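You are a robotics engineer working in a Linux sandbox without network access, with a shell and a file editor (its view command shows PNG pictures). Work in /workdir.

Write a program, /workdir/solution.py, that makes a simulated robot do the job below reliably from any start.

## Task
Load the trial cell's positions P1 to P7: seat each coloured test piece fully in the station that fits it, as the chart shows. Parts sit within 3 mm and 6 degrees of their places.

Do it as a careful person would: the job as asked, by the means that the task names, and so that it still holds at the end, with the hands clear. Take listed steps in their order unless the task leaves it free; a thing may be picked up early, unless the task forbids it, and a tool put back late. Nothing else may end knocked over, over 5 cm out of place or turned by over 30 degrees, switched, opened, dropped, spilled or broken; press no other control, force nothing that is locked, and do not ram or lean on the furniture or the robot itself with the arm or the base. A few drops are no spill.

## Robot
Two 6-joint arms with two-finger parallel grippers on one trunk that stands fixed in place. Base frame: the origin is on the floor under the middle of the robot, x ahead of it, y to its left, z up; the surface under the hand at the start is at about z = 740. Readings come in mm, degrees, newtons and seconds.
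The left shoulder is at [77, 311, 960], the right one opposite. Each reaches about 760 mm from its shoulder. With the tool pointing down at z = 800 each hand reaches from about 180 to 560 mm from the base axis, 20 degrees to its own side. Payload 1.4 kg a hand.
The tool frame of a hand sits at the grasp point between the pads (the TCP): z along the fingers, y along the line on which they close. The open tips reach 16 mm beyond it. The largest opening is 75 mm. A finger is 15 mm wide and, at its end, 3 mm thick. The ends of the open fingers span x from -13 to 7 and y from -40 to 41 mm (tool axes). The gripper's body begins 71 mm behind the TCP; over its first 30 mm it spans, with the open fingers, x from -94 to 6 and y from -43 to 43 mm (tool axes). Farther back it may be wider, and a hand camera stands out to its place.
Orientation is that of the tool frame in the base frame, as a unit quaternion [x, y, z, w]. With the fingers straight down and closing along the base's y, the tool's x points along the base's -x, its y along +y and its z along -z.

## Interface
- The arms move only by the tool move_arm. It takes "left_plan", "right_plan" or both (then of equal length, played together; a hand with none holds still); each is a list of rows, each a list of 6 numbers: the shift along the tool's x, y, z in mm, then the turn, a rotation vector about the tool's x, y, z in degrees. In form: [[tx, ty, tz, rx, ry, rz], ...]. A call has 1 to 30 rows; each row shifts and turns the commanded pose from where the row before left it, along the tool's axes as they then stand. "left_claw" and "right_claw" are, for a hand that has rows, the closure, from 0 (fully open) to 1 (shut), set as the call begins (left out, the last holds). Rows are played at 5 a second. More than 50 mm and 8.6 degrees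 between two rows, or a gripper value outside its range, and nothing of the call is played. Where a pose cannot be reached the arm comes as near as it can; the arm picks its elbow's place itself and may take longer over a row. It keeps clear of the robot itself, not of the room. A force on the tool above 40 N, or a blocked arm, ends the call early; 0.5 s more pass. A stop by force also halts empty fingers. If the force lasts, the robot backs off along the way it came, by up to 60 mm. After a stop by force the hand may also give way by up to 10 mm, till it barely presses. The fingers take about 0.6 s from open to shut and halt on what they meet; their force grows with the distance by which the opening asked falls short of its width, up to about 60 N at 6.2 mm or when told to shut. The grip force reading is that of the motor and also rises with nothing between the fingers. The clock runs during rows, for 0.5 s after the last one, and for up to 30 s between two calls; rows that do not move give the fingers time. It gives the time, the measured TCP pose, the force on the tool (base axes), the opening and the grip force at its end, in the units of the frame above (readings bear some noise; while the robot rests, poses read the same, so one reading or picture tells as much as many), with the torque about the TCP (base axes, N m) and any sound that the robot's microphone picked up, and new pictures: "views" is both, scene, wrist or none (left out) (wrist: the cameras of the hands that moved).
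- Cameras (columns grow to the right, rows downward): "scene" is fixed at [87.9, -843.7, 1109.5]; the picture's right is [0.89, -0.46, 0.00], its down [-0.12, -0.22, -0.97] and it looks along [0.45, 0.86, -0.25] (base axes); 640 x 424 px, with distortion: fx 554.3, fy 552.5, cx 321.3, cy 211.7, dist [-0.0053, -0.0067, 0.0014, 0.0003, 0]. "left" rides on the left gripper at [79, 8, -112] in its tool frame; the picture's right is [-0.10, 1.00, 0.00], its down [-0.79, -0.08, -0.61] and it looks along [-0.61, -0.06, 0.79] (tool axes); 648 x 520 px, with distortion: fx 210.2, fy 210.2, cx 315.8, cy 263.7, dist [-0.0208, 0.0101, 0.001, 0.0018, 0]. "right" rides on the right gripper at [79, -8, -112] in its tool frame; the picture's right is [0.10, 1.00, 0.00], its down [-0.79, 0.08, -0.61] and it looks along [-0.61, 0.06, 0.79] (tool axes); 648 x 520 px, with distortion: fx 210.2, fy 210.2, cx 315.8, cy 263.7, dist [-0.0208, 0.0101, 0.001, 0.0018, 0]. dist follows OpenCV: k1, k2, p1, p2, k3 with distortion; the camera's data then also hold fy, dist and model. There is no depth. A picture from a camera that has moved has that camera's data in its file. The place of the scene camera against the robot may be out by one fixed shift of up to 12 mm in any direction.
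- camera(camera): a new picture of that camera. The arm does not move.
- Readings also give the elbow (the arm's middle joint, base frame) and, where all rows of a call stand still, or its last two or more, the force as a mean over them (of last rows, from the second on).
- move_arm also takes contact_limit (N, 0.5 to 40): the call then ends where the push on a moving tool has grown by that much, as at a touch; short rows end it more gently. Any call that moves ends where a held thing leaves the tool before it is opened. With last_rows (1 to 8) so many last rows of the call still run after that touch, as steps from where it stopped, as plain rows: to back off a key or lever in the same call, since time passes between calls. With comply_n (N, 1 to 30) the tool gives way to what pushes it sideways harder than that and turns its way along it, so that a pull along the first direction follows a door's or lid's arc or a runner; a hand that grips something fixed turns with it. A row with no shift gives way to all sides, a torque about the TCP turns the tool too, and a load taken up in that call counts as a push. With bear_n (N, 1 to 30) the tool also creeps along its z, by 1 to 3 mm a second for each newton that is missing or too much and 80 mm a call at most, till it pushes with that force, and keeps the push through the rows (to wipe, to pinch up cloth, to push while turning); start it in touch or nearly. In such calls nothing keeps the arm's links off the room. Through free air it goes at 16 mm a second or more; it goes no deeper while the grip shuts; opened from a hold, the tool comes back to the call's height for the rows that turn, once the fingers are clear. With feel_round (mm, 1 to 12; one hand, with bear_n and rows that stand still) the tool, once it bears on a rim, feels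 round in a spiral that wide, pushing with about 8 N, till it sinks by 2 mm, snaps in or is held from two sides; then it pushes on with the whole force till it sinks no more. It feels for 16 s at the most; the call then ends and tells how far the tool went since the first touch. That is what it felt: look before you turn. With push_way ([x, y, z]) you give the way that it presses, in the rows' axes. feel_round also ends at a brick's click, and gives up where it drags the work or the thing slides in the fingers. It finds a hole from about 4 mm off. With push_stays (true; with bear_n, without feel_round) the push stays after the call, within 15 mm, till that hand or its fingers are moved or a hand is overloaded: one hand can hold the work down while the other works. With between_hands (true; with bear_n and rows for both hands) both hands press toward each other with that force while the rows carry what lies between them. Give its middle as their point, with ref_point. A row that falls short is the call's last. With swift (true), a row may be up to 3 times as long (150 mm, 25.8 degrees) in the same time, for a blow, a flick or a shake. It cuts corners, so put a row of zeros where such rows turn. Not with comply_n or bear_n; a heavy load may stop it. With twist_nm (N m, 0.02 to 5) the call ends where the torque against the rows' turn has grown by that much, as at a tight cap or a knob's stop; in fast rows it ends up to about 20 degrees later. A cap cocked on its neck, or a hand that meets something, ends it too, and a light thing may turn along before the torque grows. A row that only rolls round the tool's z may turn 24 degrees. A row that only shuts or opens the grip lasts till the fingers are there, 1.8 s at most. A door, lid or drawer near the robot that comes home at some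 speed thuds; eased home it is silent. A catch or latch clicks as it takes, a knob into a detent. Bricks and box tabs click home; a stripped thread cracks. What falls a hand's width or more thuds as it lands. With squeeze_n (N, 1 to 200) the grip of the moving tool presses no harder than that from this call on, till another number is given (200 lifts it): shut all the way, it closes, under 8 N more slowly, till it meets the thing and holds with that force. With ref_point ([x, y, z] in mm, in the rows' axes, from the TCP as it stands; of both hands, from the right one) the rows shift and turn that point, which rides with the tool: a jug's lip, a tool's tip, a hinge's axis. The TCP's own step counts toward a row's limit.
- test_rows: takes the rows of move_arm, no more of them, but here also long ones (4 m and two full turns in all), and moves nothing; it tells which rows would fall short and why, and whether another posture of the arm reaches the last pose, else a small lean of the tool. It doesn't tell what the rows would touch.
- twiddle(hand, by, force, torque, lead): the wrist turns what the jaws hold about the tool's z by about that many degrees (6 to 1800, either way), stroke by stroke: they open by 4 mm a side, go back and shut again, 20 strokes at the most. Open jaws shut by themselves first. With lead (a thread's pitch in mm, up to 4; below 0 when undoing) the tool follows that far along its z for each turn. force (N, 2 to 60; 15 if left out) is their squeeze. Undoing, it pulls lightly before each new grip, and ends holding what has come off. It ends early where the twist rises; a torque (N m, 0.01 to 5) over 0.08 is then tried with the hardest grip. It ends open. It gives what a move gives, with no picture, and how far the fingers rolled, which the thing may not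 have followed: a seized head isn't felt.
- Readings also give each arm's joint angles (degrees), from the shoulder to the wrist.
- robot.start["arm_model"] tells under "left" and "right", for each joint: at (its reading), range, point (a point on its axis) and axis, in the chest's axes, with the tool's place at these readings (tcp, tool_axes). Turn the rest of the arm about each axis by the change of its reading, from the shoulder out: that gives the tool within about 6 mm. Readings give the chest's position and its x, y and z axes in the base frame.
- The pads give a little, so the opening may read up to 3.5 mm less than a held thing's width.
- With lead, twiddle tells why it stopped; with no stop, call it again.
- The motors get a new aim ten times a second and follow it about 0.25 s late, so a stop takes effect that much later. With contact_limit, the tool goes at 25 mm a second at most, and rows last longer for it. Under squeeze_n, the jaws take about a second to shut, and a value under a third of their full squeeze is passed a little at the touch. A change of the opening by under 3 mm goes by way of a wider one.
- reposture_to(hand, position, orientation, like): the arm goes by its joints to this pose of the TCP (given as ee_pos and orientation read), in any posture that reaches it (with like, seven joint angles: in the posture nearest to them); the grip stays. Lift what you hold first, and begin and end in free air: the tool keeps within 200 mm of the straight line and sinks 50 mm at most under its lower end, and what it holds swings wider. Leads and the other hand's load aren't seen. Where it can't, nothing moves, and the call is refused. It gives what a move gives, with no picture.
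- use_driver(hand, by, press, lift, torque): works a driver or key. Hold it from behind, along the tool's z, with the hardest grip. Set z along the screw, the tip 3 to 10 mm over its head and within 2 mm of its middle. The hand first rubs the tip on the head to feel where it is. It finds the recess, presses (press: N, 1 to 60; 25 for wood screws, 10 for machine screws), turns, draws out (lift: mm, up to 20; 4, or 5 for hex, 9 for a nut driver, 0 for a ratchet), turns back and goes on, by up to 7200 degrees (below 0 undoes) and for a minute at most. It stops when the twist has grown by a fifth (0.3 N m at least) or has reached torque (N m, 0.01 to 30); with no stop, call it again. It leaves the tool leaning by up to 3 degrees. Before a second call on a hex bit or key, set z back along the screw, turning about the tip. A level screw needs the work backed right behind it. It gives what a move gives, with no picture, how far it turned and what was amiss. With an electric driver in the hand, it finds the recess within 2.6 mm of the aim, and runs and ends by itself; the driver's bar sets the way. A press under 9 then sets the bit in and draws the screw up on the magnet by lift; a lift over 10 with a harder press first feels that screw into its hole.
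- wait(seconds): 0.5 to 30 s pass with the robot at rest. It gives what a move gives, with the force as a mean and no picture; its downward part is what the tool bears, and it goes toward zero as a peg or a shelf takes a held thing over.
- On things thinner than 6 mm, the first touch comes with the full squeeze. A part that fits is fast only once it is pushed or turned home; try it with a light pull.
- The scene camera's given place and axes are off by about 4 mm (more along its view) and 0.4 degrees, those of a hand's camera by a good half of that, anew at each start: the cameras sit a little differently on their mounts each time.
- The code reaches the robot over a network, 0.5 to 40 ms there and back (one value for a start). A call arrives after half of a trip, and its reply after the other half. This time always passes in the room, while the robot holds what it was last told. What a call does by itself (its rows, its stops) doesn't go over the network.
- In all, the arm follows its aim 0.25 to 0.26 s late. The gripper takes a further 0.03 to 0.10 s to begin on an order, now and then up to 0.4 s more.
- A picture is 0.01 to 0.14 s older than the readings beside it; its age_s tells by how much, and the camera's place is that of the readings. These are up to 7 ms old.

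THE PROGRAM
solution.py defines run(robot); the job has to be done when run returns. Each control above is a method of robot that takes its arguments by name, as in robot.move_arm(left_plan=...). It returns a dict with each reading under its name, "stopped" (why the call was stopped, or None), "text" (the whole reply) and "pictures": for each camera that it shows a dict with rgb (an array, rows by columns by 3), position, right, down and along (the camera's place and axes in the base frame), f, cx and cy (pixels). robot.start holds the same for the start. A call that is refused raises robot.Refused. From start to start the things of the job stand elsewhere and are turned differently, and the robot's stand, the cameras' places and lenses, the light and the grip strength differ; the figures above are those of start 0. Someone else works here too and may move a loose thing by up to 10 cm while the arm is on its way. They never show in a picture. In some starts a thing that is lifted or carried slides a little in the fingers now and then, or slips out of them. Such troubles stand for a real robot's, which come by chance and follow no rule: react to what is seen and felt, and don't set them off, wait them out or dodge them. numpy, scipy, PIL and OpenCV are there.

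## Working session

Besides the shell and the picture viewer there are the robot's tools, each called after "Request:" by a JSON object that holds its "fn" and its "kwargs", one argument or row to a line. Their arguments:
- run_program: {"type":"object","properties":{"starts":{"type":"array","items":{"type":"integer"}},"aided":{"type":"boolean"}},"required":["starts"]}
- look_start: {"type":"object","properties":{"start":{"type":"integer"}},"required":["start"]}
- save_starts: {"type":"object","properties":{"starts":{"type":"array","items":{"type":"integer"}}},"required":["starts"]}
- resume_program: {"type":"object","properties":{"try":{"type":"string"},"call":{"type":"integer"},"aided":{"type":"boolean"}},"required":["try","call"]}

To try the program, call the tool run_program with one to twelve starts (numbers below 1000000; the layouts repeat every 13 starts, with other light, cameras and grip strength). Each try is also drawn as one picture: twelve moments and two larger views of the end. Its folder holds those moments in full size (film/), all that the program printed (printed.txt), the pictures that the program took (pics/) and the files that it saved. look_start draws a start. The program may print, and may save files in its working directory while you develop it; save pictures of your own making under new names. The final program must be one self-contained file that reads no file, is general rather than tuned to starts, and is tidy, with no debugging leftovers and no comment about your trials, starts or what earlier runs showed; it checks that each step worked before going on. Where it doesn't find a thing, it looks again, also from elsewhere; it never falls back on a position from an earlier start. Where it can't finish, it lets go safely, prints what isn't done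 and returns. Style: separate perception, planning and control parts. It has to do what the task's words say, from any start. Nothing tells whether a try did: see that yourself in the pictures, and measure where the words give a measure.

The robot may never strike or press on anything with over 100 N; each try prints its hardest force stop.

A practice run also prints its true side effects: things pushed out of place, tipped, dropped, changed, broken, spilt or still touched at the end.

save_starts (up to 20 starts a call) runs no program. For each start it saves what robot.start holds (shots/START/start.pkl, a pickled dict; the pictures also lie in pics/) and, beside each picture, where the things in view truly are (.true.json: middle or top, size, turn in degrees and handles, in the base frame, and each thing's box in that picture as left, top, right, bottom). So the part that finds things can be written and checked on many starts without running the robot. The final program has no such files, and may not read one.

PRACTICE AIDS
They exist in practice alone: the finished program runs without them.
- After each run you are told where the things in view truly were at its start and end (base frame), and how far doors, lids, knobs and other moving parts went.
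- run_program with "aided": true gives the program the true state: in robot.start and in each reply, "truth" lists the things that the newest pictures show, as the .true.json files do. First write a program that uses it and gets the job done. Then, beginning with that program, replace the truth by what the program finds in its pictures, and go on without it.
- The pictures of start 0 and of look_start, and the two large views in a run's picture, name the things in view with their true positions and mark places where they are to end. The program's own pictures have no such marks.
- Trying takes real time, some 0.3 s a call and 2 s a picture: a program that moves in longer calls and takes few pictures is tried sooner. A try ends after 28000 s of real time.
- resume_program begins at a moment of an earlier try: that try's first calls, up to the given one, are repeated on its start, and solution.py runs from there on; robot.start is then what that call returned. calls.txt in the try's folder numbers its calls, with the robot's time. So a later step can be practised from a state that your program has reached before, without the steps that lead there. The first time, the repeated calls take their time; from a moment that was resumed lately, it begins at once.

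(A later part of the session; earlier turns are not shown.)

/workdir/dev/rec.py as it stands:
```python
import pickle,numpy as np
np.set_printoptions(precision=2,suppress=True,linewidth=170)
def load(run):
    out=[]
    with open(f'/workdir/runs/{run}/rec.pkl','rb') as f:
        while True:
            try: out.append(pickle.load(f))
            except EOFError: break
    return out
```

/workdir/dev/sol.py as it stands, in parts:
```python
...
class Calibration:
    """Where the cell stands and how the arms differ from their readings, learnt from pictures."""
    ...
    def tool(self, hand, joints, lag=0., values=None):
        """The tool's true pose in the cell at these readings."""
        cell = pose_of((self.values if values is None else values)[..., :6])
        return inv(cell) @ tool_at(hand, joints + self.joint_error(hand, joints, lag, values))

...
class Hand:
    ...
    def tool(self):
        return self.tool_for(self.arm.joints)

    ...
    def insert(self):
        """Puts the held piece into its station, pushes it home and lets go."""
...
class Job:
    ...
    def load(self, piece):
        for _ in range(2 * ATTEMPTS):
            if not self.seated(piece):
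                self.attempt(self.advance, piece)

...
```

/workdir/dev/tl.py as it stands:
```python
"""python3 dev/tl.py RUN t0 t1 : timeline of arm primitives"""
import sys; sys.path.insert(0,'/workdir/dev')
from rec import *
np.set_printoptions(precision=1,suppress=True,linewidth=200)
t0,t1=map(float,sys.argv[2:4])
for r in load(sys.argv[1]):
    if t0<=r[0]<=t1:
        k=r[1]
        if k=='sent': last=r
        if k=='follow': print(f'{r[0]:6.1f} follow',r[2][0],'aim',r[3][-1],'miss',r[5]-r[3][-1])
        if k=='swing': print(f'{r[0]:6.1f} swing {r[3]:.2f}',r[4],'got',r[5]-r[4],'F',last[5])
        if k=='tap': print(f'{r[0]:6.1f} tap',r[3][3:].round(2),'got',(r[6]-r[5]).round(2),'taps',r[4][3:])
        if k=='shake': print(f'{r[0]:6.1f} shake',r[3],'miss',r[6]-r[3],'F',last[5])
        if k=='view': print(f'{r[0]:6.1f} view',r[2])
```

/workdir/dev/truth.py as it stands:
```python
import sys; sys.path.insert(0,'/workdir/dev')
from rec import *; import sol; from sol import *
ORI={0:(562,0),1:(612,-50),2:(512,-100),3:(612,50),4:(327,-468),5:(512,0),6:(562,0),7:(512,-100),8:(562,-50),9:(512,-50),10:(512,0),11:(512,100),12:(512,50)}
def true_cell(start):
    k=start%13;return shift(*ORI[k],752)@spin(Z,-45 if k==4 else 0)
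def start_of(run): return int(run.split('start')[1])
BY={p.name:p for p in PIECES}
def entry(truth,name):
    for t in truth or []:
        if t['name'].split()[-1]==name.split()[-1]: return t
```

```bash
cd /workdir && python3 dev/sm.py 020
```

```text
== 020_start36
  73 slug l l10 w34 c0.1 hp G33.2 
   !!92.4 STOP t: 92.4
     
   !!92.4 MISHAP the left arm was stopped: stopped in row 9 (left hand): the held thing left the tool; the commanded pose is now the measured one
      S-
 103 slug l l15 w34 c0.2 hp G32.4 u L1 11 1 -0 in(-0.0 0.1 0.0)  Ssl.90(-0.1)
 160 block r l60 w28 c8.2 hp G27.6 u L-0 4 0 in(-0.7 0.3 0.9)  Sbl.98(0.7)
 223 bush r l35 w34 c0.6 hp G32.9 uu L-7 12 0 in(-1.1 -0.8 0.4)  Sbu.91(-0.6)
 272 plug l l20 w26 c0.1 hp G25.6 ?uu L-2 7 0 in(-0.2 -0.4 -0.3)  Spl.79(1.6)
 328 shaft l l30 w30 c4.8 ~~h~p G29.2 ~[slid 2 0 5 0 -4 0]
   !!370.0 STOP t: 370.0
     
   !!370.0 MISHAP the left arm was stopped: stopped in row 6 (left hand): the held thing left the tool; the commanded pose is now the measured one
      Ssh.88(-0.6 r16 t15)
 388 shaft l l33 w30 c8.9  Ssh.94(0.4 r15 t15)hp G29.2 u L0 10 0 in(-1.3 -0.6 0.6)  Ssh.92(-0.4 r0 t45)
 440 key l l55 w44 c3.1 hp G43.5 [slid 5 0 4 0 0 -0]uu L-1 3 1 1 in(-0.1 -0.5 1.4)  Ske.91(1.3)
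 500 link r l10 w24 c3.9 ~~h~p G23.6 ~
   !!529.9 STOP t: 529.9
     
   !!529.9 MISHAP the right arm was stopped: stopped in row 13 (right hand): the held thing left the tool; the commanded pose is now the measured one
      S-
 540 link r l10 w24 c3.7 hp G23.7 u L0 8 1 1 in(-0.4 0.4 0.7)  Sli.95(-0.8) Ssl.87(0.2) Sbl.94(1.1) Sbu.72(-0.2) Spl.83(0.7) Ssh.96(0.2 r-1 t45) Ske.90(5.2) Sli.87(0.3) Ske.93(0.7)
sured one
the left arm was stopped: stopped in row 6 (left hand): the held thing left the tool; the commanded pose is now the measured one
the right arm was stopped: stopped in row 13 (right hand): the held thing left the tool; the commanded pose is now the measured one
All seven pieces are seated.

== 020_start37
~
  77 slug l l10 w34 c0.0 hp G32.9 uu L-0 7 -0? in(-0.6 0.2 0.3)  Ssl.90(-0.5)
 121 block r l10 w28 c5.0 RELAY hp G27.6 u L1 1
 182 block l l35 w28 c1.0 hp G27.5 uu L-2 7 1 1 in(-0.6 0.2 1.0)  Sbl.95(1.1)
 239 bush l l50 w34 c1.6 ~~h~p G33.1 ~uu L-2 21 11 -0 in(-0.2 -0.0 -0.2)  Sbu.90(0.0)
 294 plug l l10 w26 c0.0 hp G25.4 
   !!318.8 NOTE astray [-0.2  0.9 -1.7  1.1 -0.   0. ]
     ?u?u L1 8 1? in(0.5 1.0 0.6)  Spl.80(-0.2)
 346 shaft l l20 w30 c4.2 hp G28.9 uuu L1 11 0 in(0.1 0.2 0.3)  Ssh.86(-0.1 r-2 t2)
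 414 key l l40 w44 c2.8 hp G43.5 uu L0 9 1 1 in(-0.5 0.2 1.1)  Ske.92(1.3)
 474 link r l10 w24 c3.5 hp G23.3 uu L-1 4 1 in(-0.4 0.3 0.1)  Sli.89(0.3) Ssl.83(-1.0) Sbl.90(0.6) Sbu.66(0.1) Spl.76(0.1) Ssh.96(0.6 r-2 t2) Ske.96(0.9) Sli.81(0.2)
All seven pieces are seated.

== 020_start38
  76 slug l l15 w34 c0.0 hp G32.6 
   !!96.1 STOP t: 96.1
     
   !!96.1 MISHAP the left arm was stopped: stopped in row 9 (left hand): the held thing left the tool; the commanded pose is now the measured one
      S-
 105 slug l l35 w34 c5.2 hp G32.8 uuu L-0 12 6 0 in(-0.6 0.2 0.6)  Ssl.91(0.3)
 185 block r l65 w28 c6.0 hp G27.5 uu L-1 16 16 in(-0.0 -0.1 16.3) u L-3 1 1 1 in(0.0 0.0 1.2)  Sbl.91(0.7)
 257 bush r l40 w34 c0.9 hp G33.1 u L-7 12 0 in(-0.1 -0.2 0.0)  Sbu.91(-0.1)
 300 plug l l15 w26 c0.1 hp G25.2 ??u?u L-3 5 0? in(0.4 0.3 0.1)  Spl.75(-0.6)
 354 shaft l l25 w30 c4.4 ~~h~p G28.9 ~u L1 12 2 2 in(-0.5 -0.0 1.2)  Ssh.86(-0.4 r12 t15) Ssh.96(0.4 r16 t15) Ssh.93(-0.2 r14 t15)
 430 shaft l l28 w30 c2.5  Ssh.92(-0.1 r14 t15)hp G29.1 u L-4 9 1 1 in(-0.6 -0.0 0.6)  Ssh.85(-0.2 r13 t15) Ssh.95(0.3 r16 t15) Ssh.93(-0.3 r14 t15)
 507 shaft l l28 w30 c2.5  Ssh.93(-0.1 r14 t15)hp G29.3 u L-5 4 0 in(-0.6 -0.2 0.6)  Ssh.85(0.1 r13 t15) Ssh.96(0.3 r16 t15) Ssh.94(-0.2 r15 t15)
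 581 shaft l l29 w30 c7.6  Ssh.89(0.1 r14 t15)hp G29.3 uu L-2 7 0 in(-0.7 0.0 0.3)  Ssh.93(-0.4 r-4 t3)
 639 key l l45 w44 c2.8 hp G43.5 [slid 0 0 6 -0 -3 0]uu L-1 1 1 in(-0.4 -0.5 1.4)  Ske.95(0.8)
 698 link r l10 w24 c4.0 hp G23.3 uu L-4 6 0 in(-0.8 0.5 0.5)  Sli.93(-1.3) Ssl.85(-1.3) Sbl.86(0.8) Sbu.66(-0.4) Spl.74(1.0) Ssh.98(0.7 r-4 t3) Ske.91(0.8) Sli.86(-0.3)
the left arm was stopped: stopped in row 9 (left hand): the held thing left the tool; the commanded pose is now the measured one
All seven pieces are seated.

== 020_start40
~
  70 slug l l30 w34 c0.4 hp G32.8 uuu L2 9 1 0 in(-0.6 0.3 0.8)  Ssl.90(0.1)
 123 block r l55 w28 c14.1 RELAY hpp G27.4 
   !!164.1 STOP t: 164.1
     
   !!164.1 MISHAP the right arm was stopped: stopped in row 11 (right hand): the held thing left the tool; the commanded pose is now the measured one
      S- S- S- S- S- S- S- S- S- S- S- S- S- S-
   !!259.9 MISHAP the blue block is nowhere to be seen
      S- S- S- S-
   !!285.3 NOTE astray [-0.1  0.8 -1.7  0.9  0.2  0.1]
      S- S- S- S-
   !!317.6 NOTE astray [ 0.4  1.1 -2.3  0.4 -0.2  0.2]
      S- S- S- S- S- S-
   !!357.3 MISHAP the blue block is nowhere to be seen
      S- S- S- S- S- S- S- S- S- S- S- S- S- S-
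   !!450.7 MISHAP the blue block is nowhere to be seen
      S- S- S- S- S- S- S- S- S- S- S- S- S- S-
   !!544.8 MISHAP the blue block is nowhere to be seen
      S- S- S- S- S- S- S- S- S- S- S- S- S- S-
   !!638.7 MISHAP the blue block is nowhere to be seen
      S- S- S- S- S- S- S- S-
   !!695.9 NOTE astray [ 0.2  1.1 -3.1  0.9 -0.1  0.1]
      S- S- S- S- S- S-
   !!735.3 MISHAP the blue block is nowhere to be seen
      S- S- S- S- S- S- S- S- S- S- S- S- S- S-
   !!828.8 MISHAP the blue block is nowhere to be seen
      S- S- S- S- S- S- S- S- S- S- S- S- S- S-
   !!922.9 MISHAP the blue block is nowhere to be seen
      S- S- S- S- S- S- S- S- S- S- S- S- S- S-
   !!1016.9 MISHAP the blue block is nowhere to be seen
      S- S- S- S- S- S- S- S- S- S- S- S- S- S-
   !!1110.5 MISHAP the blue block is nowhere to be seen
      S- S- S- S- S- S- S- S- S- S- S- S- S- S-
   !!1204.2 MISHAP the blue block is nowhere to be seen
     
1204 bush r l40 w34 c0.9 hp G33.0 u L-8 12 0 in(-1.0 -0.5 0.1)  Sbu.91(-0.2)
1250 plug l l45 w26 c1.9 hp G25.3 uuu L-0 7 1 1 in(0.2 0.7 0.6)  Spl.76(0.1)
1317 shaft l l45 w30 c10.3 hp G29.1 uu L-1 7 0 in(-0.7 -0.1 0.3)  Ssh.95(0.3 r-0 t45)
1374 key l l60 w46 c23.4 RELAY hp G44.7 u L0 0
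1438 key r l55 w44 c3.8 ~~h~p G43.5 ~[slid 4 0 4 -0 -1 0]uuuuu L0 2 1 in(-0.3 -1.1 0.9)  Ske.94(1.2)
1511 link r l30 w24 c4.4 hp G23.5 u L0 10 0 in(-0.3 0.3 0.6)  Sli.91(-0.3) Sbu.94(-0.4) Spl.91(-0.9) Ssh.94(1.2 r2 t45) Sli.84(0.9) Ske.90(0.7) Ssl.95(0.3) S- S- S- S- S- S- S- S- S- S- S- S- S- S-
   !!1679.6 MISHAP the blue block is nowhere to be seen
      S- S- S- S- S- S- S- S- S- S- S- S- S- S-
   !!1773.5 MISHAP the blue block is nowhere to be seen
      S- S- S- S- S- S- S- S-
   !!1830.7 NOTE astray [ 0.3  0.6 -1.7  0.2 -0.1 -0.1]
      S- S- S- S- S- S-
   !!1868.1 MISHAP the blue block is nowhere to be seen
      S- S- S- S- S- S- S- S- S- S- S- S- S- S-
   !!1962.1 MISHAP the blue block is nowhere to be seen
      S- S- S- S- S- S- S- S-
   !!2019.5 NOTE astray [-0.1  0.6 -1.7 -0.  -0.2 -0.1]
      S- S- S- S- S- S-
   !!2056.8 MISHAP the blue block is nowhere to be seen
      S- S- S- S- S- S- S- S- S- S- S- S- S- S-
   !!2151.5 MISHAP the blue block is nowhere to be seen
      S- S- S- S- S- S- S- S- S- S- S- S- S- S-
   !!2245.7 MISHAP the blue block is nowhere to be seen
      S- S- S- S- S- S- S- S- S- S- S- S- S- S-
   !!2339.9 MISHAP the blue block is nowhere to be seen
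      S- S- S- S- S- S- S- S- S- S- S- S- S- S-
   !!2434.2 MISHAP the blue block is nowhere to be seen
      S- S- S- S- S- S- S- S- S- S- S- S- S- S-
   !!2528.9 MISHAP the blue block is nowhere to be seen
      S- S- S- S- S- S- S- S- S- S- S- S- S- S-
   !!2623.6 MISHAP the blue block is nowhere to be seen
      S- S- S- S- S- S- S- S-
   !!2681.6 NOTE astray [ 0.2  0.5 -2.   0.1 -0.1  0. ]
      S- S- S- S- S- S-
   !!2718.9 MISHAP the blue block is nowhere to be seen
     
een
the blue block is nowhere to be seen
the blue block is nowhere to be seen
the blue block is nowhere to be seen
the blue block is nowhere to be seen
the blue block is nowhere to be seen
the blue block is nowhere to be seen
the blue block is nowhere to be seen
Not done: not seated are blue block.

== 020_start41
~
  83 slug l l15 w34 c0.0 hp G32.2 uuuu L-3 5 0 in(-0.3 0.2 0.4)  Ssl.86(-0.3)
 140 block r l45 w28 c1.5 
 154 block r l45 w28 c1.3 hp G27.4 uuu L1 8 1 1 in(-0.4 0.4 1.4)  Sbl.94(1.4)
 209 bush r l20 w34 c0.1 hp G33.2 ?u?u L-5 18 4 0 in(-0.8 -0.6 0.2)  Sbu.89(-0.5)
 274 plug l l35 w26 c0.7 hp G25.4 uuu L0 8 0? in(0.2 0.6 0.5)  Spl.81(-0.2)
 335 shaft l l45 w30 c5.6 hp G29.1 u
   !!366.8 NOTE creep [ 0.1  0.  -1.   1.   0.1  0.1]
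     u L-6 0 in(-0.0 0.1 0.5)  Ssh.95(0.9 r-0 t0)
 381 key l l30 w16 c8.3 RELAY hp G15.2 ~~u L1 1~
 434 key r l30 w44 c2.3 hp G43.6 uu L1 5 1 1 in(-0.7 0.1 1.2)  Ske.96(0.9)
 492 link r l30 w64 c13.0 ~h~p G63.3 uu L1 12 2 1 1 in(-0.2 0.8 0.6)  Sli.87(0.2) Ssl.90(-0.6) Sbl.90(1.5) Sbu.70(-0.2) Spl.98(-0.1) Ssh.96(0.5 r-2 t0) Sli.89(-0.2) Ske.93(1.2)
All seven pieces are seated.

== 020_start42
  82 slug l l30 w34 c0.4 hp G33.1 
   !!98.5 STOP t: 98.5
     
   !!98.5 MISHAP the left arm was stopped: stopped in row 9 (left hand): the held thing left the tool; the commanded pose is now the measured one
      S-
 106 slug l l30 w34 c0.4 hp G33.1 uu L-1 8 0 in(-0.3 0.1 0.7)  Ssl.96(0.1)
 152 block r l20 w28 c11.7 RELAY hp G27.6 [slid 0 -0 4 -0 0 -0]u L2 2
 202 block l l60 w38 c7.5 hpp G37.4 [slid 2 0 2 -1 -1 -0]u L-1 17 16 16 in(-0.4 0.9 16.4) 
   !!257.4 NOTE astray [ 0.   0.5 -1.7  1.5 -0.   0. ]
     uu L-0 17 16 in(0.1 0.5 16.7) u L-2 7 0 in(-1.1 1.2 1.2)  Sbl.87(1.1)
 292 bush l l50 w34 c1.6 hp G33.2 
   !!316.2 STOP t: 316.2
     
   !!316.2 MISHAP the left arm was stopped: stopped in row 9 (left hand): the held thing left the tool; the commanded pose is now the measured one
      S-
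 335 bush r l30 w34 c5.7 hp G33.3 uu L-4 14 -0 in(-0.9 -0.4 0.1)  Sbu.93(-0.4)
 382 plug l l40 w26 c0.9 hp G25.2 uu L-2 8 1 in(0.4 0.9 0.9)  Spl.81(-0.2)
 447 shaft l l20 w30 c12.0 hp G29.7 u L-0 9 1 0 in(0.0 0.5 0.2)  Ssh.95(0.3 r0 t45)
 500 key l l10 w16 c20.7 RELAY hp G15.4 u L1 1
 547 key r l65 w46 c16.7 hpp G45.0 uu L-1 14 14 in(-1.2 0.1 14.2) uu L-1 14 14 in(-0.8 -0.4 13.9) uuu L0 13 13 in(-0.4 -0.4 14.0) uuu L0 14 14 in(-1.9 0.5 15.0) uu L-0 3 0 in(-0.2 -0.4 1.1)  Ske.91(1.7)
 688 link r l40 w24 c3.8 hp G23.9 uu L0 4 0 in(-0.5 -0.2 0.6)  Sli.89(-0.0) Ssl.96(0.6) Sbl.93(1.4) Sbu.80(-0.7) Spl.75(0.1) Ssh.95(0.2 r-2 t45) Sli.90(0.6) Ske.94(1.5)
the left arm was stopped: stopped in row 9 (left hand): the held thing left the tool; the commanded pose is now the measured one
the left arm was stopped: stopped in row 9 (left hand): the held thing left the tool; the commanded pose is now the measured one
All seven pieces are seated.

== 020_start43
  63 slug r l10 w34 c0.0 hp G32.7 u L1 15 8 0 in(-0.1 -0.3 0.1)  Ssl.97(0.5)
 126 block r l10 w28 c0.0 hp G27.5 uu L-0 8 1 1 in(-0.9 -0.1 1.6)  Sbl.98(1.4)
 179 bush r l15 w34 c1.1 hp G33.1 uu L-1 25 19 11 5 1 in(-0.3 -0.6 1.1)  Sbu.92(0.4)
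 244 plug r l35 w26 c0.7 ~~h~p G25.5 ~uu L-1 10 3 0 in(-0.0 0.1 0.6)  Spl.92(0.4)
 298 shaft r l40 w30 c7.9 ~~h~p G29.1 ~u L-2 13 7 1 in(-1.0 -0.5 0.6)  Ssh.93(-0.1 r-0 t0)
 351 key r l15 w44 c1.2 ~~h~p G43.6 ~u L-2 7 1 1 in(-0.3 -1.0 1.5)  Ske.82(0.5)
 403 link r l20 w24 c3.9 hpp G23.5 uu L-1 11 5 0 in(-0.5 0.4 0.5)  Sli.00(-0.0) Ssl.94(-0.3) Sbl.00(0.6) Sbu.89(-0.9) Spl.85(-0.3) S- Ske.82(0.1) Ssh.89(-0.7 r0 t0) Sli.91(-0.2)
All seven pieces are seated.

== 020_start45
  76 slug l l20 w34 c0.1 hp G32.8 uu L1 10 1 0 in(-0.3 0.3 0.6)  Ssl.93(-0.1)
 135 block r l55 w38 c14.7 RELAY hp G37.3 uu L0 -0
 182 block l l60 w28 c3.3 hp G27.2 uu L-1 2 1 1 in(0.2 0.6 0.5)  Sbl.77(1.3)
 246 bush r l40 w34 c1.0 h~p G32.8 uu L-2 16 1 in(-0.7 -0.6 -0.0)  Sbu.89(-0.7)
 302 plug l l30 w26 c0.5 hp G25.4 uu L0 8 0 in(-0.1 0.3 0.3)  Spl.84(-0.3)
 353 shaft l l45 w30 c5.9 hp G29.4 uu L-2 6 0 in(-0.5 0.4 0.5)  Ssh.91(0.4 r15 t15) Ssh.94(0.0 r16 t15) Ssh.95(-0.0 r16 t15)
 423 shaft l l47 w30 c11.6  Ssh.95(0.5 r14 t15)hpp G29.0 uu L-3 7 1 1 in(-0.3 0.1 0.7)  Ssh.95(0.9 r-0 t0)
 486 key l l25 w44 c7.8 RELAY hp G43.7 u L-1 -1
 533 key r l50 w44 c3.1 hp G43.1 uu L1 2 2 in(-0.3 -1.4 1.6)  Ske.94(0.9)
 590 link r l25 w24 c3.7 hp G23.4 u L-2 7 1 1 in(-0.6 0.1 0.7)  Sli.90(-0.2) Ssl.92(0.0) Sbl.90(1.5) Sbu.76(-0.2) Spl.92(0.0) Ssh.94(0.5 r-1 t0) Ske.90(-1.0) Sli.82(0.3)
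All seven pieces are seated.
```

```bash
cd /workdir && cat > dev/slips.py <<'EOF'
"""where slip-outs happened and where the piece ended: python3 dev/slips.py RUN.."""
import sys,glob; sys.path.insert(0,'/workdir/dev')
from truth import *
np.set_printoptions(precision=0,suppress=True,linewidth=200)
for a in sys.argv[1:]:
  for d in sorted(glob.glob(f'/workdir/runs/{a}_start*')):
    run=d.split('/')[-1];R=load(run);C=true_cell(start_of(run));piece=None;vals=None
    for i,r in enumerate(R):
        if r[1]=='gripped': piece=r[2];tg=r[0];hand=None
        if r[1]=='view': vals=r[-1]
        if r[1]=='held': last=r
        if r[1]=='sent' and piece and r[7]>0 and r[8]<5:
            cal=Calibration();cal.values=vals;T=cal.tool(r[2],r[3])
            nxt=next((x for x in R[i:] if x[1] in('spot','track') and x[3]==piece and x[5]>.7),None)
            print(run,f't{r[0]:.0f} (+{r[0]-tg:.1f})',piece,r[2][0],'tool',T[:3,3],'->',None if nxt is None else (nxt[4][:3,3],'up%.1f'%nxt[4][2,2]));piece=None
EOF
OPENBLAS_NUM_THREADS=1 python3 dev/slips.py 015 018 020; python3 dev/tl.py 020_start40 150 166 | grep follow
```

```text
015_start1 t275 (+5.5) yellow plug l tool [-109.  382.  127.] -> (array([-67., 428.,   2.]), 'up-0.0')
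015_start1 t830 (+5.5) purple key l tool [ 41. 255. 184.] -> (array([106., 253.,  12.]), 'up1.0')
015_start1 t878 (+11.9) purple key l tool [-265.   36.   84.] -> (array([-264.,   45.,   12.]), 'up1.0')
015_start3 t217 (+5.8) blue block l tool [-123.  -17.  117.] -> (array([-292.,  -68.,    2.]), 'up-0.0')
015_start4 t324 (+2.4) orange shaft r tool [-79. 482.  84.] -> (array([-89., 485.,   2.]), 'up1.0')
018_start0 t199 (+2.3) green bush r tool [   1. -434.   82.] -> (array([  17., -394.,    5.]), 'up0.0')
018_start1 t474 (+5.5) green bush r tool [ -95. -193.   89.] -> (array([-117., -181.,   10.]), 'up1.0')
020_start36 t92 (+2.4) red slug l tool [ 31. 295.  97.] -> (array([ 36., 296.,  15.]), 'up1.0')
020_start36 t370 (+15.1) orange shaft l tool [  5. -54.  85.] -> (array([ -1., -55.,  35.]), 'up0.9')
020_start36 t530 (+6.4) white link r tool [  -1. -223.  109.] -> (array([ -45., -299.,   -1.]), 'up1.0')
020_start38 t96 (+2.8) red slug l tool [ -6. 243.  97.] -> (array([ -6., 279.,   4.]), 'up-0.0')
020_start40 t164 (+12.2) blue block r tool [-266.   35.  126.] -> None
020_start42 t98 (+2.2) red slug l tool [-137.   33.  101.] -> (array([-143.,   36.,   15.]), 'up1.0')
020_start42 t316 (+5.4) green bush l tool [-40. -86. 113.] -> (array([-105., -235.,    5.]), 'up-0.0')
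 154.0 follow r aim [-17.6  70.7  40.3  16.9  63.6 -17.9] miss [ 0.1 -0.4 -0.4  0.6 -0.   0.1]
```

View /workdir/runs/020_start40/film.png

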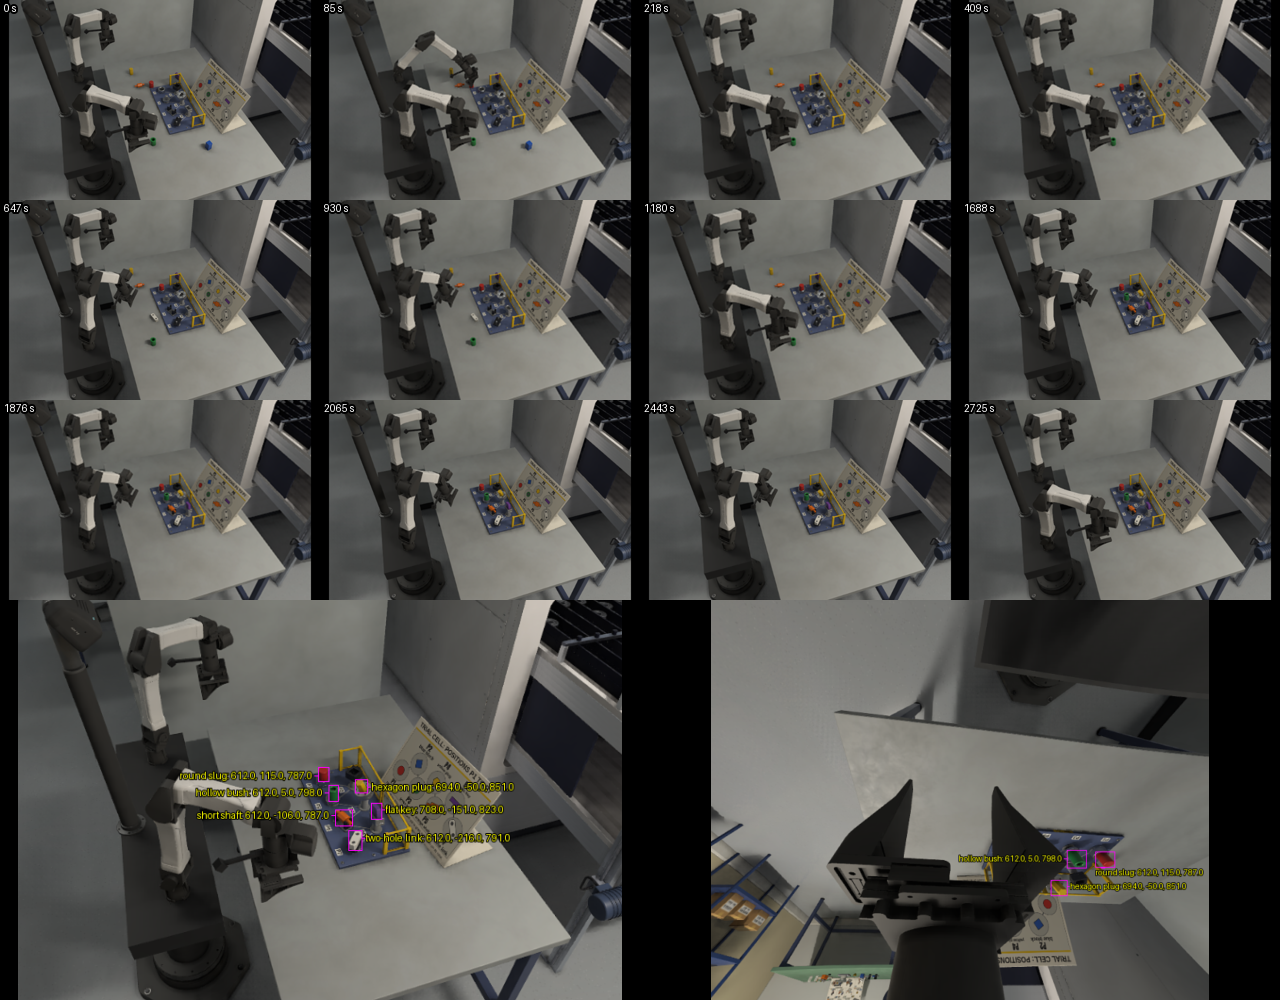

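```bash
cd /workdir && for r in 020_start38 020_start45; do echo == $r; grep -E "orange|inside|held.* y(-70|110|-69|-71|109|111)\.0" runs/$r/log.txt | awk '$1>350 && $1<640' | cut -c1-140 | grep -v -E "spot|track" | head -40; done
```

```text
== 020_start38
 353.8 PLAN orange shaft left lean 25 w30 c4.4 [-207.6  326.7   12.4] -> None
 368.3   pick orange shaft h29 [ 2.7  0.1  3.9  0.2 -0.4 -0.2]
 373.4   pick orange shaft h0 [ 1.1  0.2  1.1  0.1  0.  -0.1]
 374.6 GRIP orange shaft 28.9 want 30 at [ 2.   0.9 11.1]
 386.9   held q0.82 chg [ 0.6  0.1  1.   0.1 -0.5  0.2]  [ -0.1 -54.9  88.8] T[512.0, -6.0, 840.0] y-70.0 t2
 392.2   held q0.82 chg [ 0.1  0.   0.6  0.2 -0.7  0.2]  [  2.6 -56.6  67.2] T[514.0, -7.0, 819.0] y-70.0 t3
 402.4   held q0.81 chg [-1.2 -0.1  1.8  0.1 -0.8  0.2]  [ -0.  -54.6  35.5] T[512.0, -5.0, 788.0] y-70.0 t2
 402.4   inside [-0.5 -0.   1.2  0.1 -0.   0.3] F [-0.3, 0.7, 3.1]
 409.4   STATION orange shaft q0.86 g0.8 [-0.1 -0.6 -0.4 11.8  0.8 -0.1] T[511.0, -5.0, 787.0] y-70.0 t15
 423.6   STATION orange shaft q0.96 g1.0 [-0.4 -0.3  0.4 16.4 -0.8 -0.8] T[511.0, -5.0, 787.0] y-70.0 t15
 430.3   STATION orange shaft q0.93 g1.0 [-0.2  0.1 -0.2 14.4  0.7  0.7] T[511.0, -5.0, 787.0] y-70.0 t15
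 430.3 PLAN orange shaft left lean 28 w30 c2.5 [ -1.8 -53.7  40.1] -> None
 449.1   STATION orange shaft q0.92 g0.8 [-0.3 -0.7 -0.1 13.6  1.   0.1] T[511.0, -5.0, 787.0] y-70.0 t15
 451.5   pick orange shaft h33 [-1.4 -1.3  0.7 -0.  -0.1 -0.3]
 454.7   pick orange shaft h0 [-0.3 -1.3 -1.5 -0.3  0.1 -0.3]
 456.4 GRIP orange shaft 29.1 want 30 at [1.5 1.1 4.7]
 458.9   held q0.73 chg [ 0.3  0.1 -0.3 -0.1  0.5  0.1]  [ -1.7 -53.   88. ] T[510.0, -3.0, 840.0] y-70.0 t15
 462.3   held q0.79 chg [ 0.1 -0.   0.1 -0.1  0.1  0.3]  [  1.1 -55.6  88.5] T[513.0, -6.0, 840.0] y-70.0 t2
 467.6   held q0.78 chg [ 0.1 -0.  -0.  -0.  -0.   0.2]  [  3.  -57.3  66. ] T[515.0, -8.0, 818.0] y-70.0 t3
 479.4   held q0.75 chg [-1.4 -0.1  1.2 -0.2 -0.1  0.1]  [  0.  -54.5  34.9] T[512.0, -4.0, 787.0] y-70.0 t1
 479.4   inside [-0.6 -0.   0.6  0.   0.1  0.2] F [1.8, -1.8, 3.7]
 486.2   STATION orange shaft q0.85 g0.8 [-0.1 -0.6 -0.2 12.9  1.  -0.2] T[511.0, -5.0, 787.0] y-70.0 t15
 500.1   STATION orange shaft q0.95 g1.0 [-0.4 -0.3  0.3 16.3 -0.8 -0.7] T[511.0, -5.0, 787.0] y-70.0 t15
 506.8   STATION orange shaft q0.93 g1.0 [-0.  -0.  -0.3 13.5  0.4  0.6] T[511.0, -5.0, 787.0] y-70.0 t15
 506.8 PLAN orange shaft left lean 28 w30 c2.5 [ -1.8 -53.8  40. ] -> None
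 525.1   STATION orange shaft q0.93 g0.8 [-0.1 -0.7 -0.1 14.1  1.   0.2] T[511.0, -5.0, 787.0] y-70.0 t15
 527.2   pick orange shaft h33 [-0.4 -2.3  2.3 -0.2 -0.2 -0.3]
 531.4   pick orange shaft h0 [ 0.9 -1.2 -0.5  0.4 -0.2 -0.2]
 533.0 GRIP orange shaft 29.3 want 30 at [ 2.  -0.3  5.2]
 535.5   held q0.77 chg [ 0.2  0.  -0.  -0.1  0.3  0.1]  [ -0.8 -54.2  88.1] T[511.0, -5.0, 840.0] y-70.0 t15
 539.0   held q0.81 chg [ 0.2  0.  -0.1 -0.   0.1  0.2]  [  0.7 -55.9  87.8] T[513.0, -6.0, 840.0] y-70.0 t1
 544.5   held q0.77 chg [-0.   0.   0.1 -0.1  0.6  0. ]  [  2.1 -56.6  63.6] T[514.0, -7.0, 816.0] y-70.0 t2
 553.4   held q0.76 chg [-1.8 -0.1  1.5 -0.1 -0.5 -0. ]  [ -0.2 -54.6  34.9] T[512.0, -5.0, 787.0] y-70.0 t1
 553.4   inside [-0.6 -0.2  0.6 -0.1  0.2  0.1] F [-3.6, 1.1, 2.1]
 560.4   STATION orange shaft q0.85 g0.8 [-0.2 -0.5  0.1 12.9  0.9 -0. ] T[511.0, -5.0, 787.0] y-70.0 t15
 574.2   STATION orange shaft q0.96 g1.0 [-0.4 -0.3  0.3 16.  -0.7 -0.7] T[511.0, -5.0, 787.0] y-70.0 t15
 581.0   STATION orange shaft q0.94 g1.0 [ 0.  -0.  -0.2 15.4  0.7  0.6] T[511.0, -5.0, 787.0] y-70.0 t15
 581.0 PLAN orange shaft left lean 29 w30 c7.6 [ -2.  -54.   40.1] -> None
 600.3   STATION orange shaft q0.89 g0.8 [-0.1 -0.7  0.1 14.5  0.9  0.2] T[511.0, -5.0, 787.0] y-70.0 t15
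 603.5   pick orange shaft h33 [ 0.4 -1.1  0.9  0.1 -0.6 -0. ]
== 020_start45
 352.9 PLAN orange shaft left lean 45 w30 c5.9 [-186.4  121.    14.7] -> None
 364.9   pick orange shaft h28 [ 2.7 -1.2  4.5 -0.3 -0.5  0.1]
 369.5   pick orange shaft h0 [ 0.7 -0.5 -0.7  0.2  0.2  0.5]
 370.6 GRIP orange shaft 29.4 want 30 at [ 2.9 -0.5 12. ]
 380.1   held q0.85 chg [-0.2  0.   0.6  0.2 -0.1  0.4]  [  1.4 -52.3  85.8] T[564.0, -54.0, 838.0] y-70.0 t0
 385.4   held q0.85 chg [-0.1  0.1  0.7  0.   0.3  0.1]  [  4.7 -55.7  65.2] T[567.0, -57.0, 817.0] y-70.0 t1
 388.5   held q0.84 chg [-0.1  0.   0.5  0.1  0.3  0.2]  [  2.4 -56.5  65. ] T[565.0, -58.0, 817.0] y-70.0 t1
 395.8   held q0.92 chg [-0.1 -0.1  0.   0.2 -0.1  0.3]  [  0.3 -54.5  34.8] T[562.0, -55.0, 787.0] y-70.0 t0
 395.8   inside [-0.5  0.4  0.5  0.2  0.3  0.1] F [0.1, 0.8, 2.2]
 402.8   STATION orange shaft q0.91 g0.8 [-0.1 -0.5  0.4 14.9  0.7 -0.2] T[562.0, -56.0, 787.0] y-70.0 t15
 416.6   STATION orange shaft q0.94 g1.0 [ 0.1  0.1  0.  16.1 -0.3 -0.2] T[562.0, -56.0, 787.0] y-70.0 t15
 422.9   STATION orange shaft q0.95 g1.0 [ 0.5 -0.1 -0.  15.7  0.5  0.4] T[562.0, -56.0, 787.0] y-70.0 t15
 422.9 PLAN orange shaft left lean 47 w30 c11.6 [ -5.  -50.   45.2] -> None
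 440.6   STATION orange shaft q0.95 g0.8 [-0.  -0.8  0.5 14.2  0.6  0.3] T[562.0, -56.0, 787.0] y-70.0 t15
 444.5   pick orange shaft h28 [ 1.  -2.7  2.8 -0.3 -0.7  0.4]
 447.4   pick orange shaft h0 [ 2.2 -2.1  1.4  0.2 -0.5  1.4]
 449.4   pick orange shaft h0 [-0.   0.3 -1.2  0.9  0.3  2. ]
 451.1 GRIP orange shaft 29.0 want 30 at [ 1.7  0.  12.4]
 453.3   held q0.73 chg [-0.5 -0.   1.   0.   0.5  0.3]  [ -1.5 -52.6  89.9] T[561.0, -55.0, 842.0] y-70.0 t15
 456.7   held q0.89 chg [-0.8  0.   1.4  0.   0.2  0.2]  [ -0.6 -58.1  87.4] T[562.0, -60.0, 839.0] y-70.0 t1
 462.0   held q0.76 chg [-0.1 -0.1  0.   0.1 -0.1  0.3]  [  0.6 -58.   63.7] T[563.0, -60.0, 816.0] y-70.0 t1
 468.7   held q0.84 chg [-0.1 -0.  -0.4  0.  -0.7  0.3]  [  1.9 -55.7  63.2] T[564.0, -57.0, 815.0] y-70.0 t1
 478.8   held q0.86 chg [-0.3 -0.1  0.6  0.1  0.1  0.3]  [  0.2 -54.7  35. ] T[563.0, -56.0, 787.0] y-70.0 t0
 478.8   inside [-0.3  0.1  0.7 -0.   0.   0.2] F [-1.8, 1.0, 4.8]
 485.7   STATION orange shaft q0.95 g0.8 [ 0.2  0.3  0.9 -0.5  0.8  0.2] T[563.0, -56.0, 787.0] y-70.0 t0
 582.6   inside [-0.3 -1.4  1.6 -0.1 -0.6 -0.2] F [0.4, 2.4, 2.3]
 633.5   inside [-0.6  0.1  0.7 -0.1  0.   0.1] F [0.7, 0.1, 3.4]
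```

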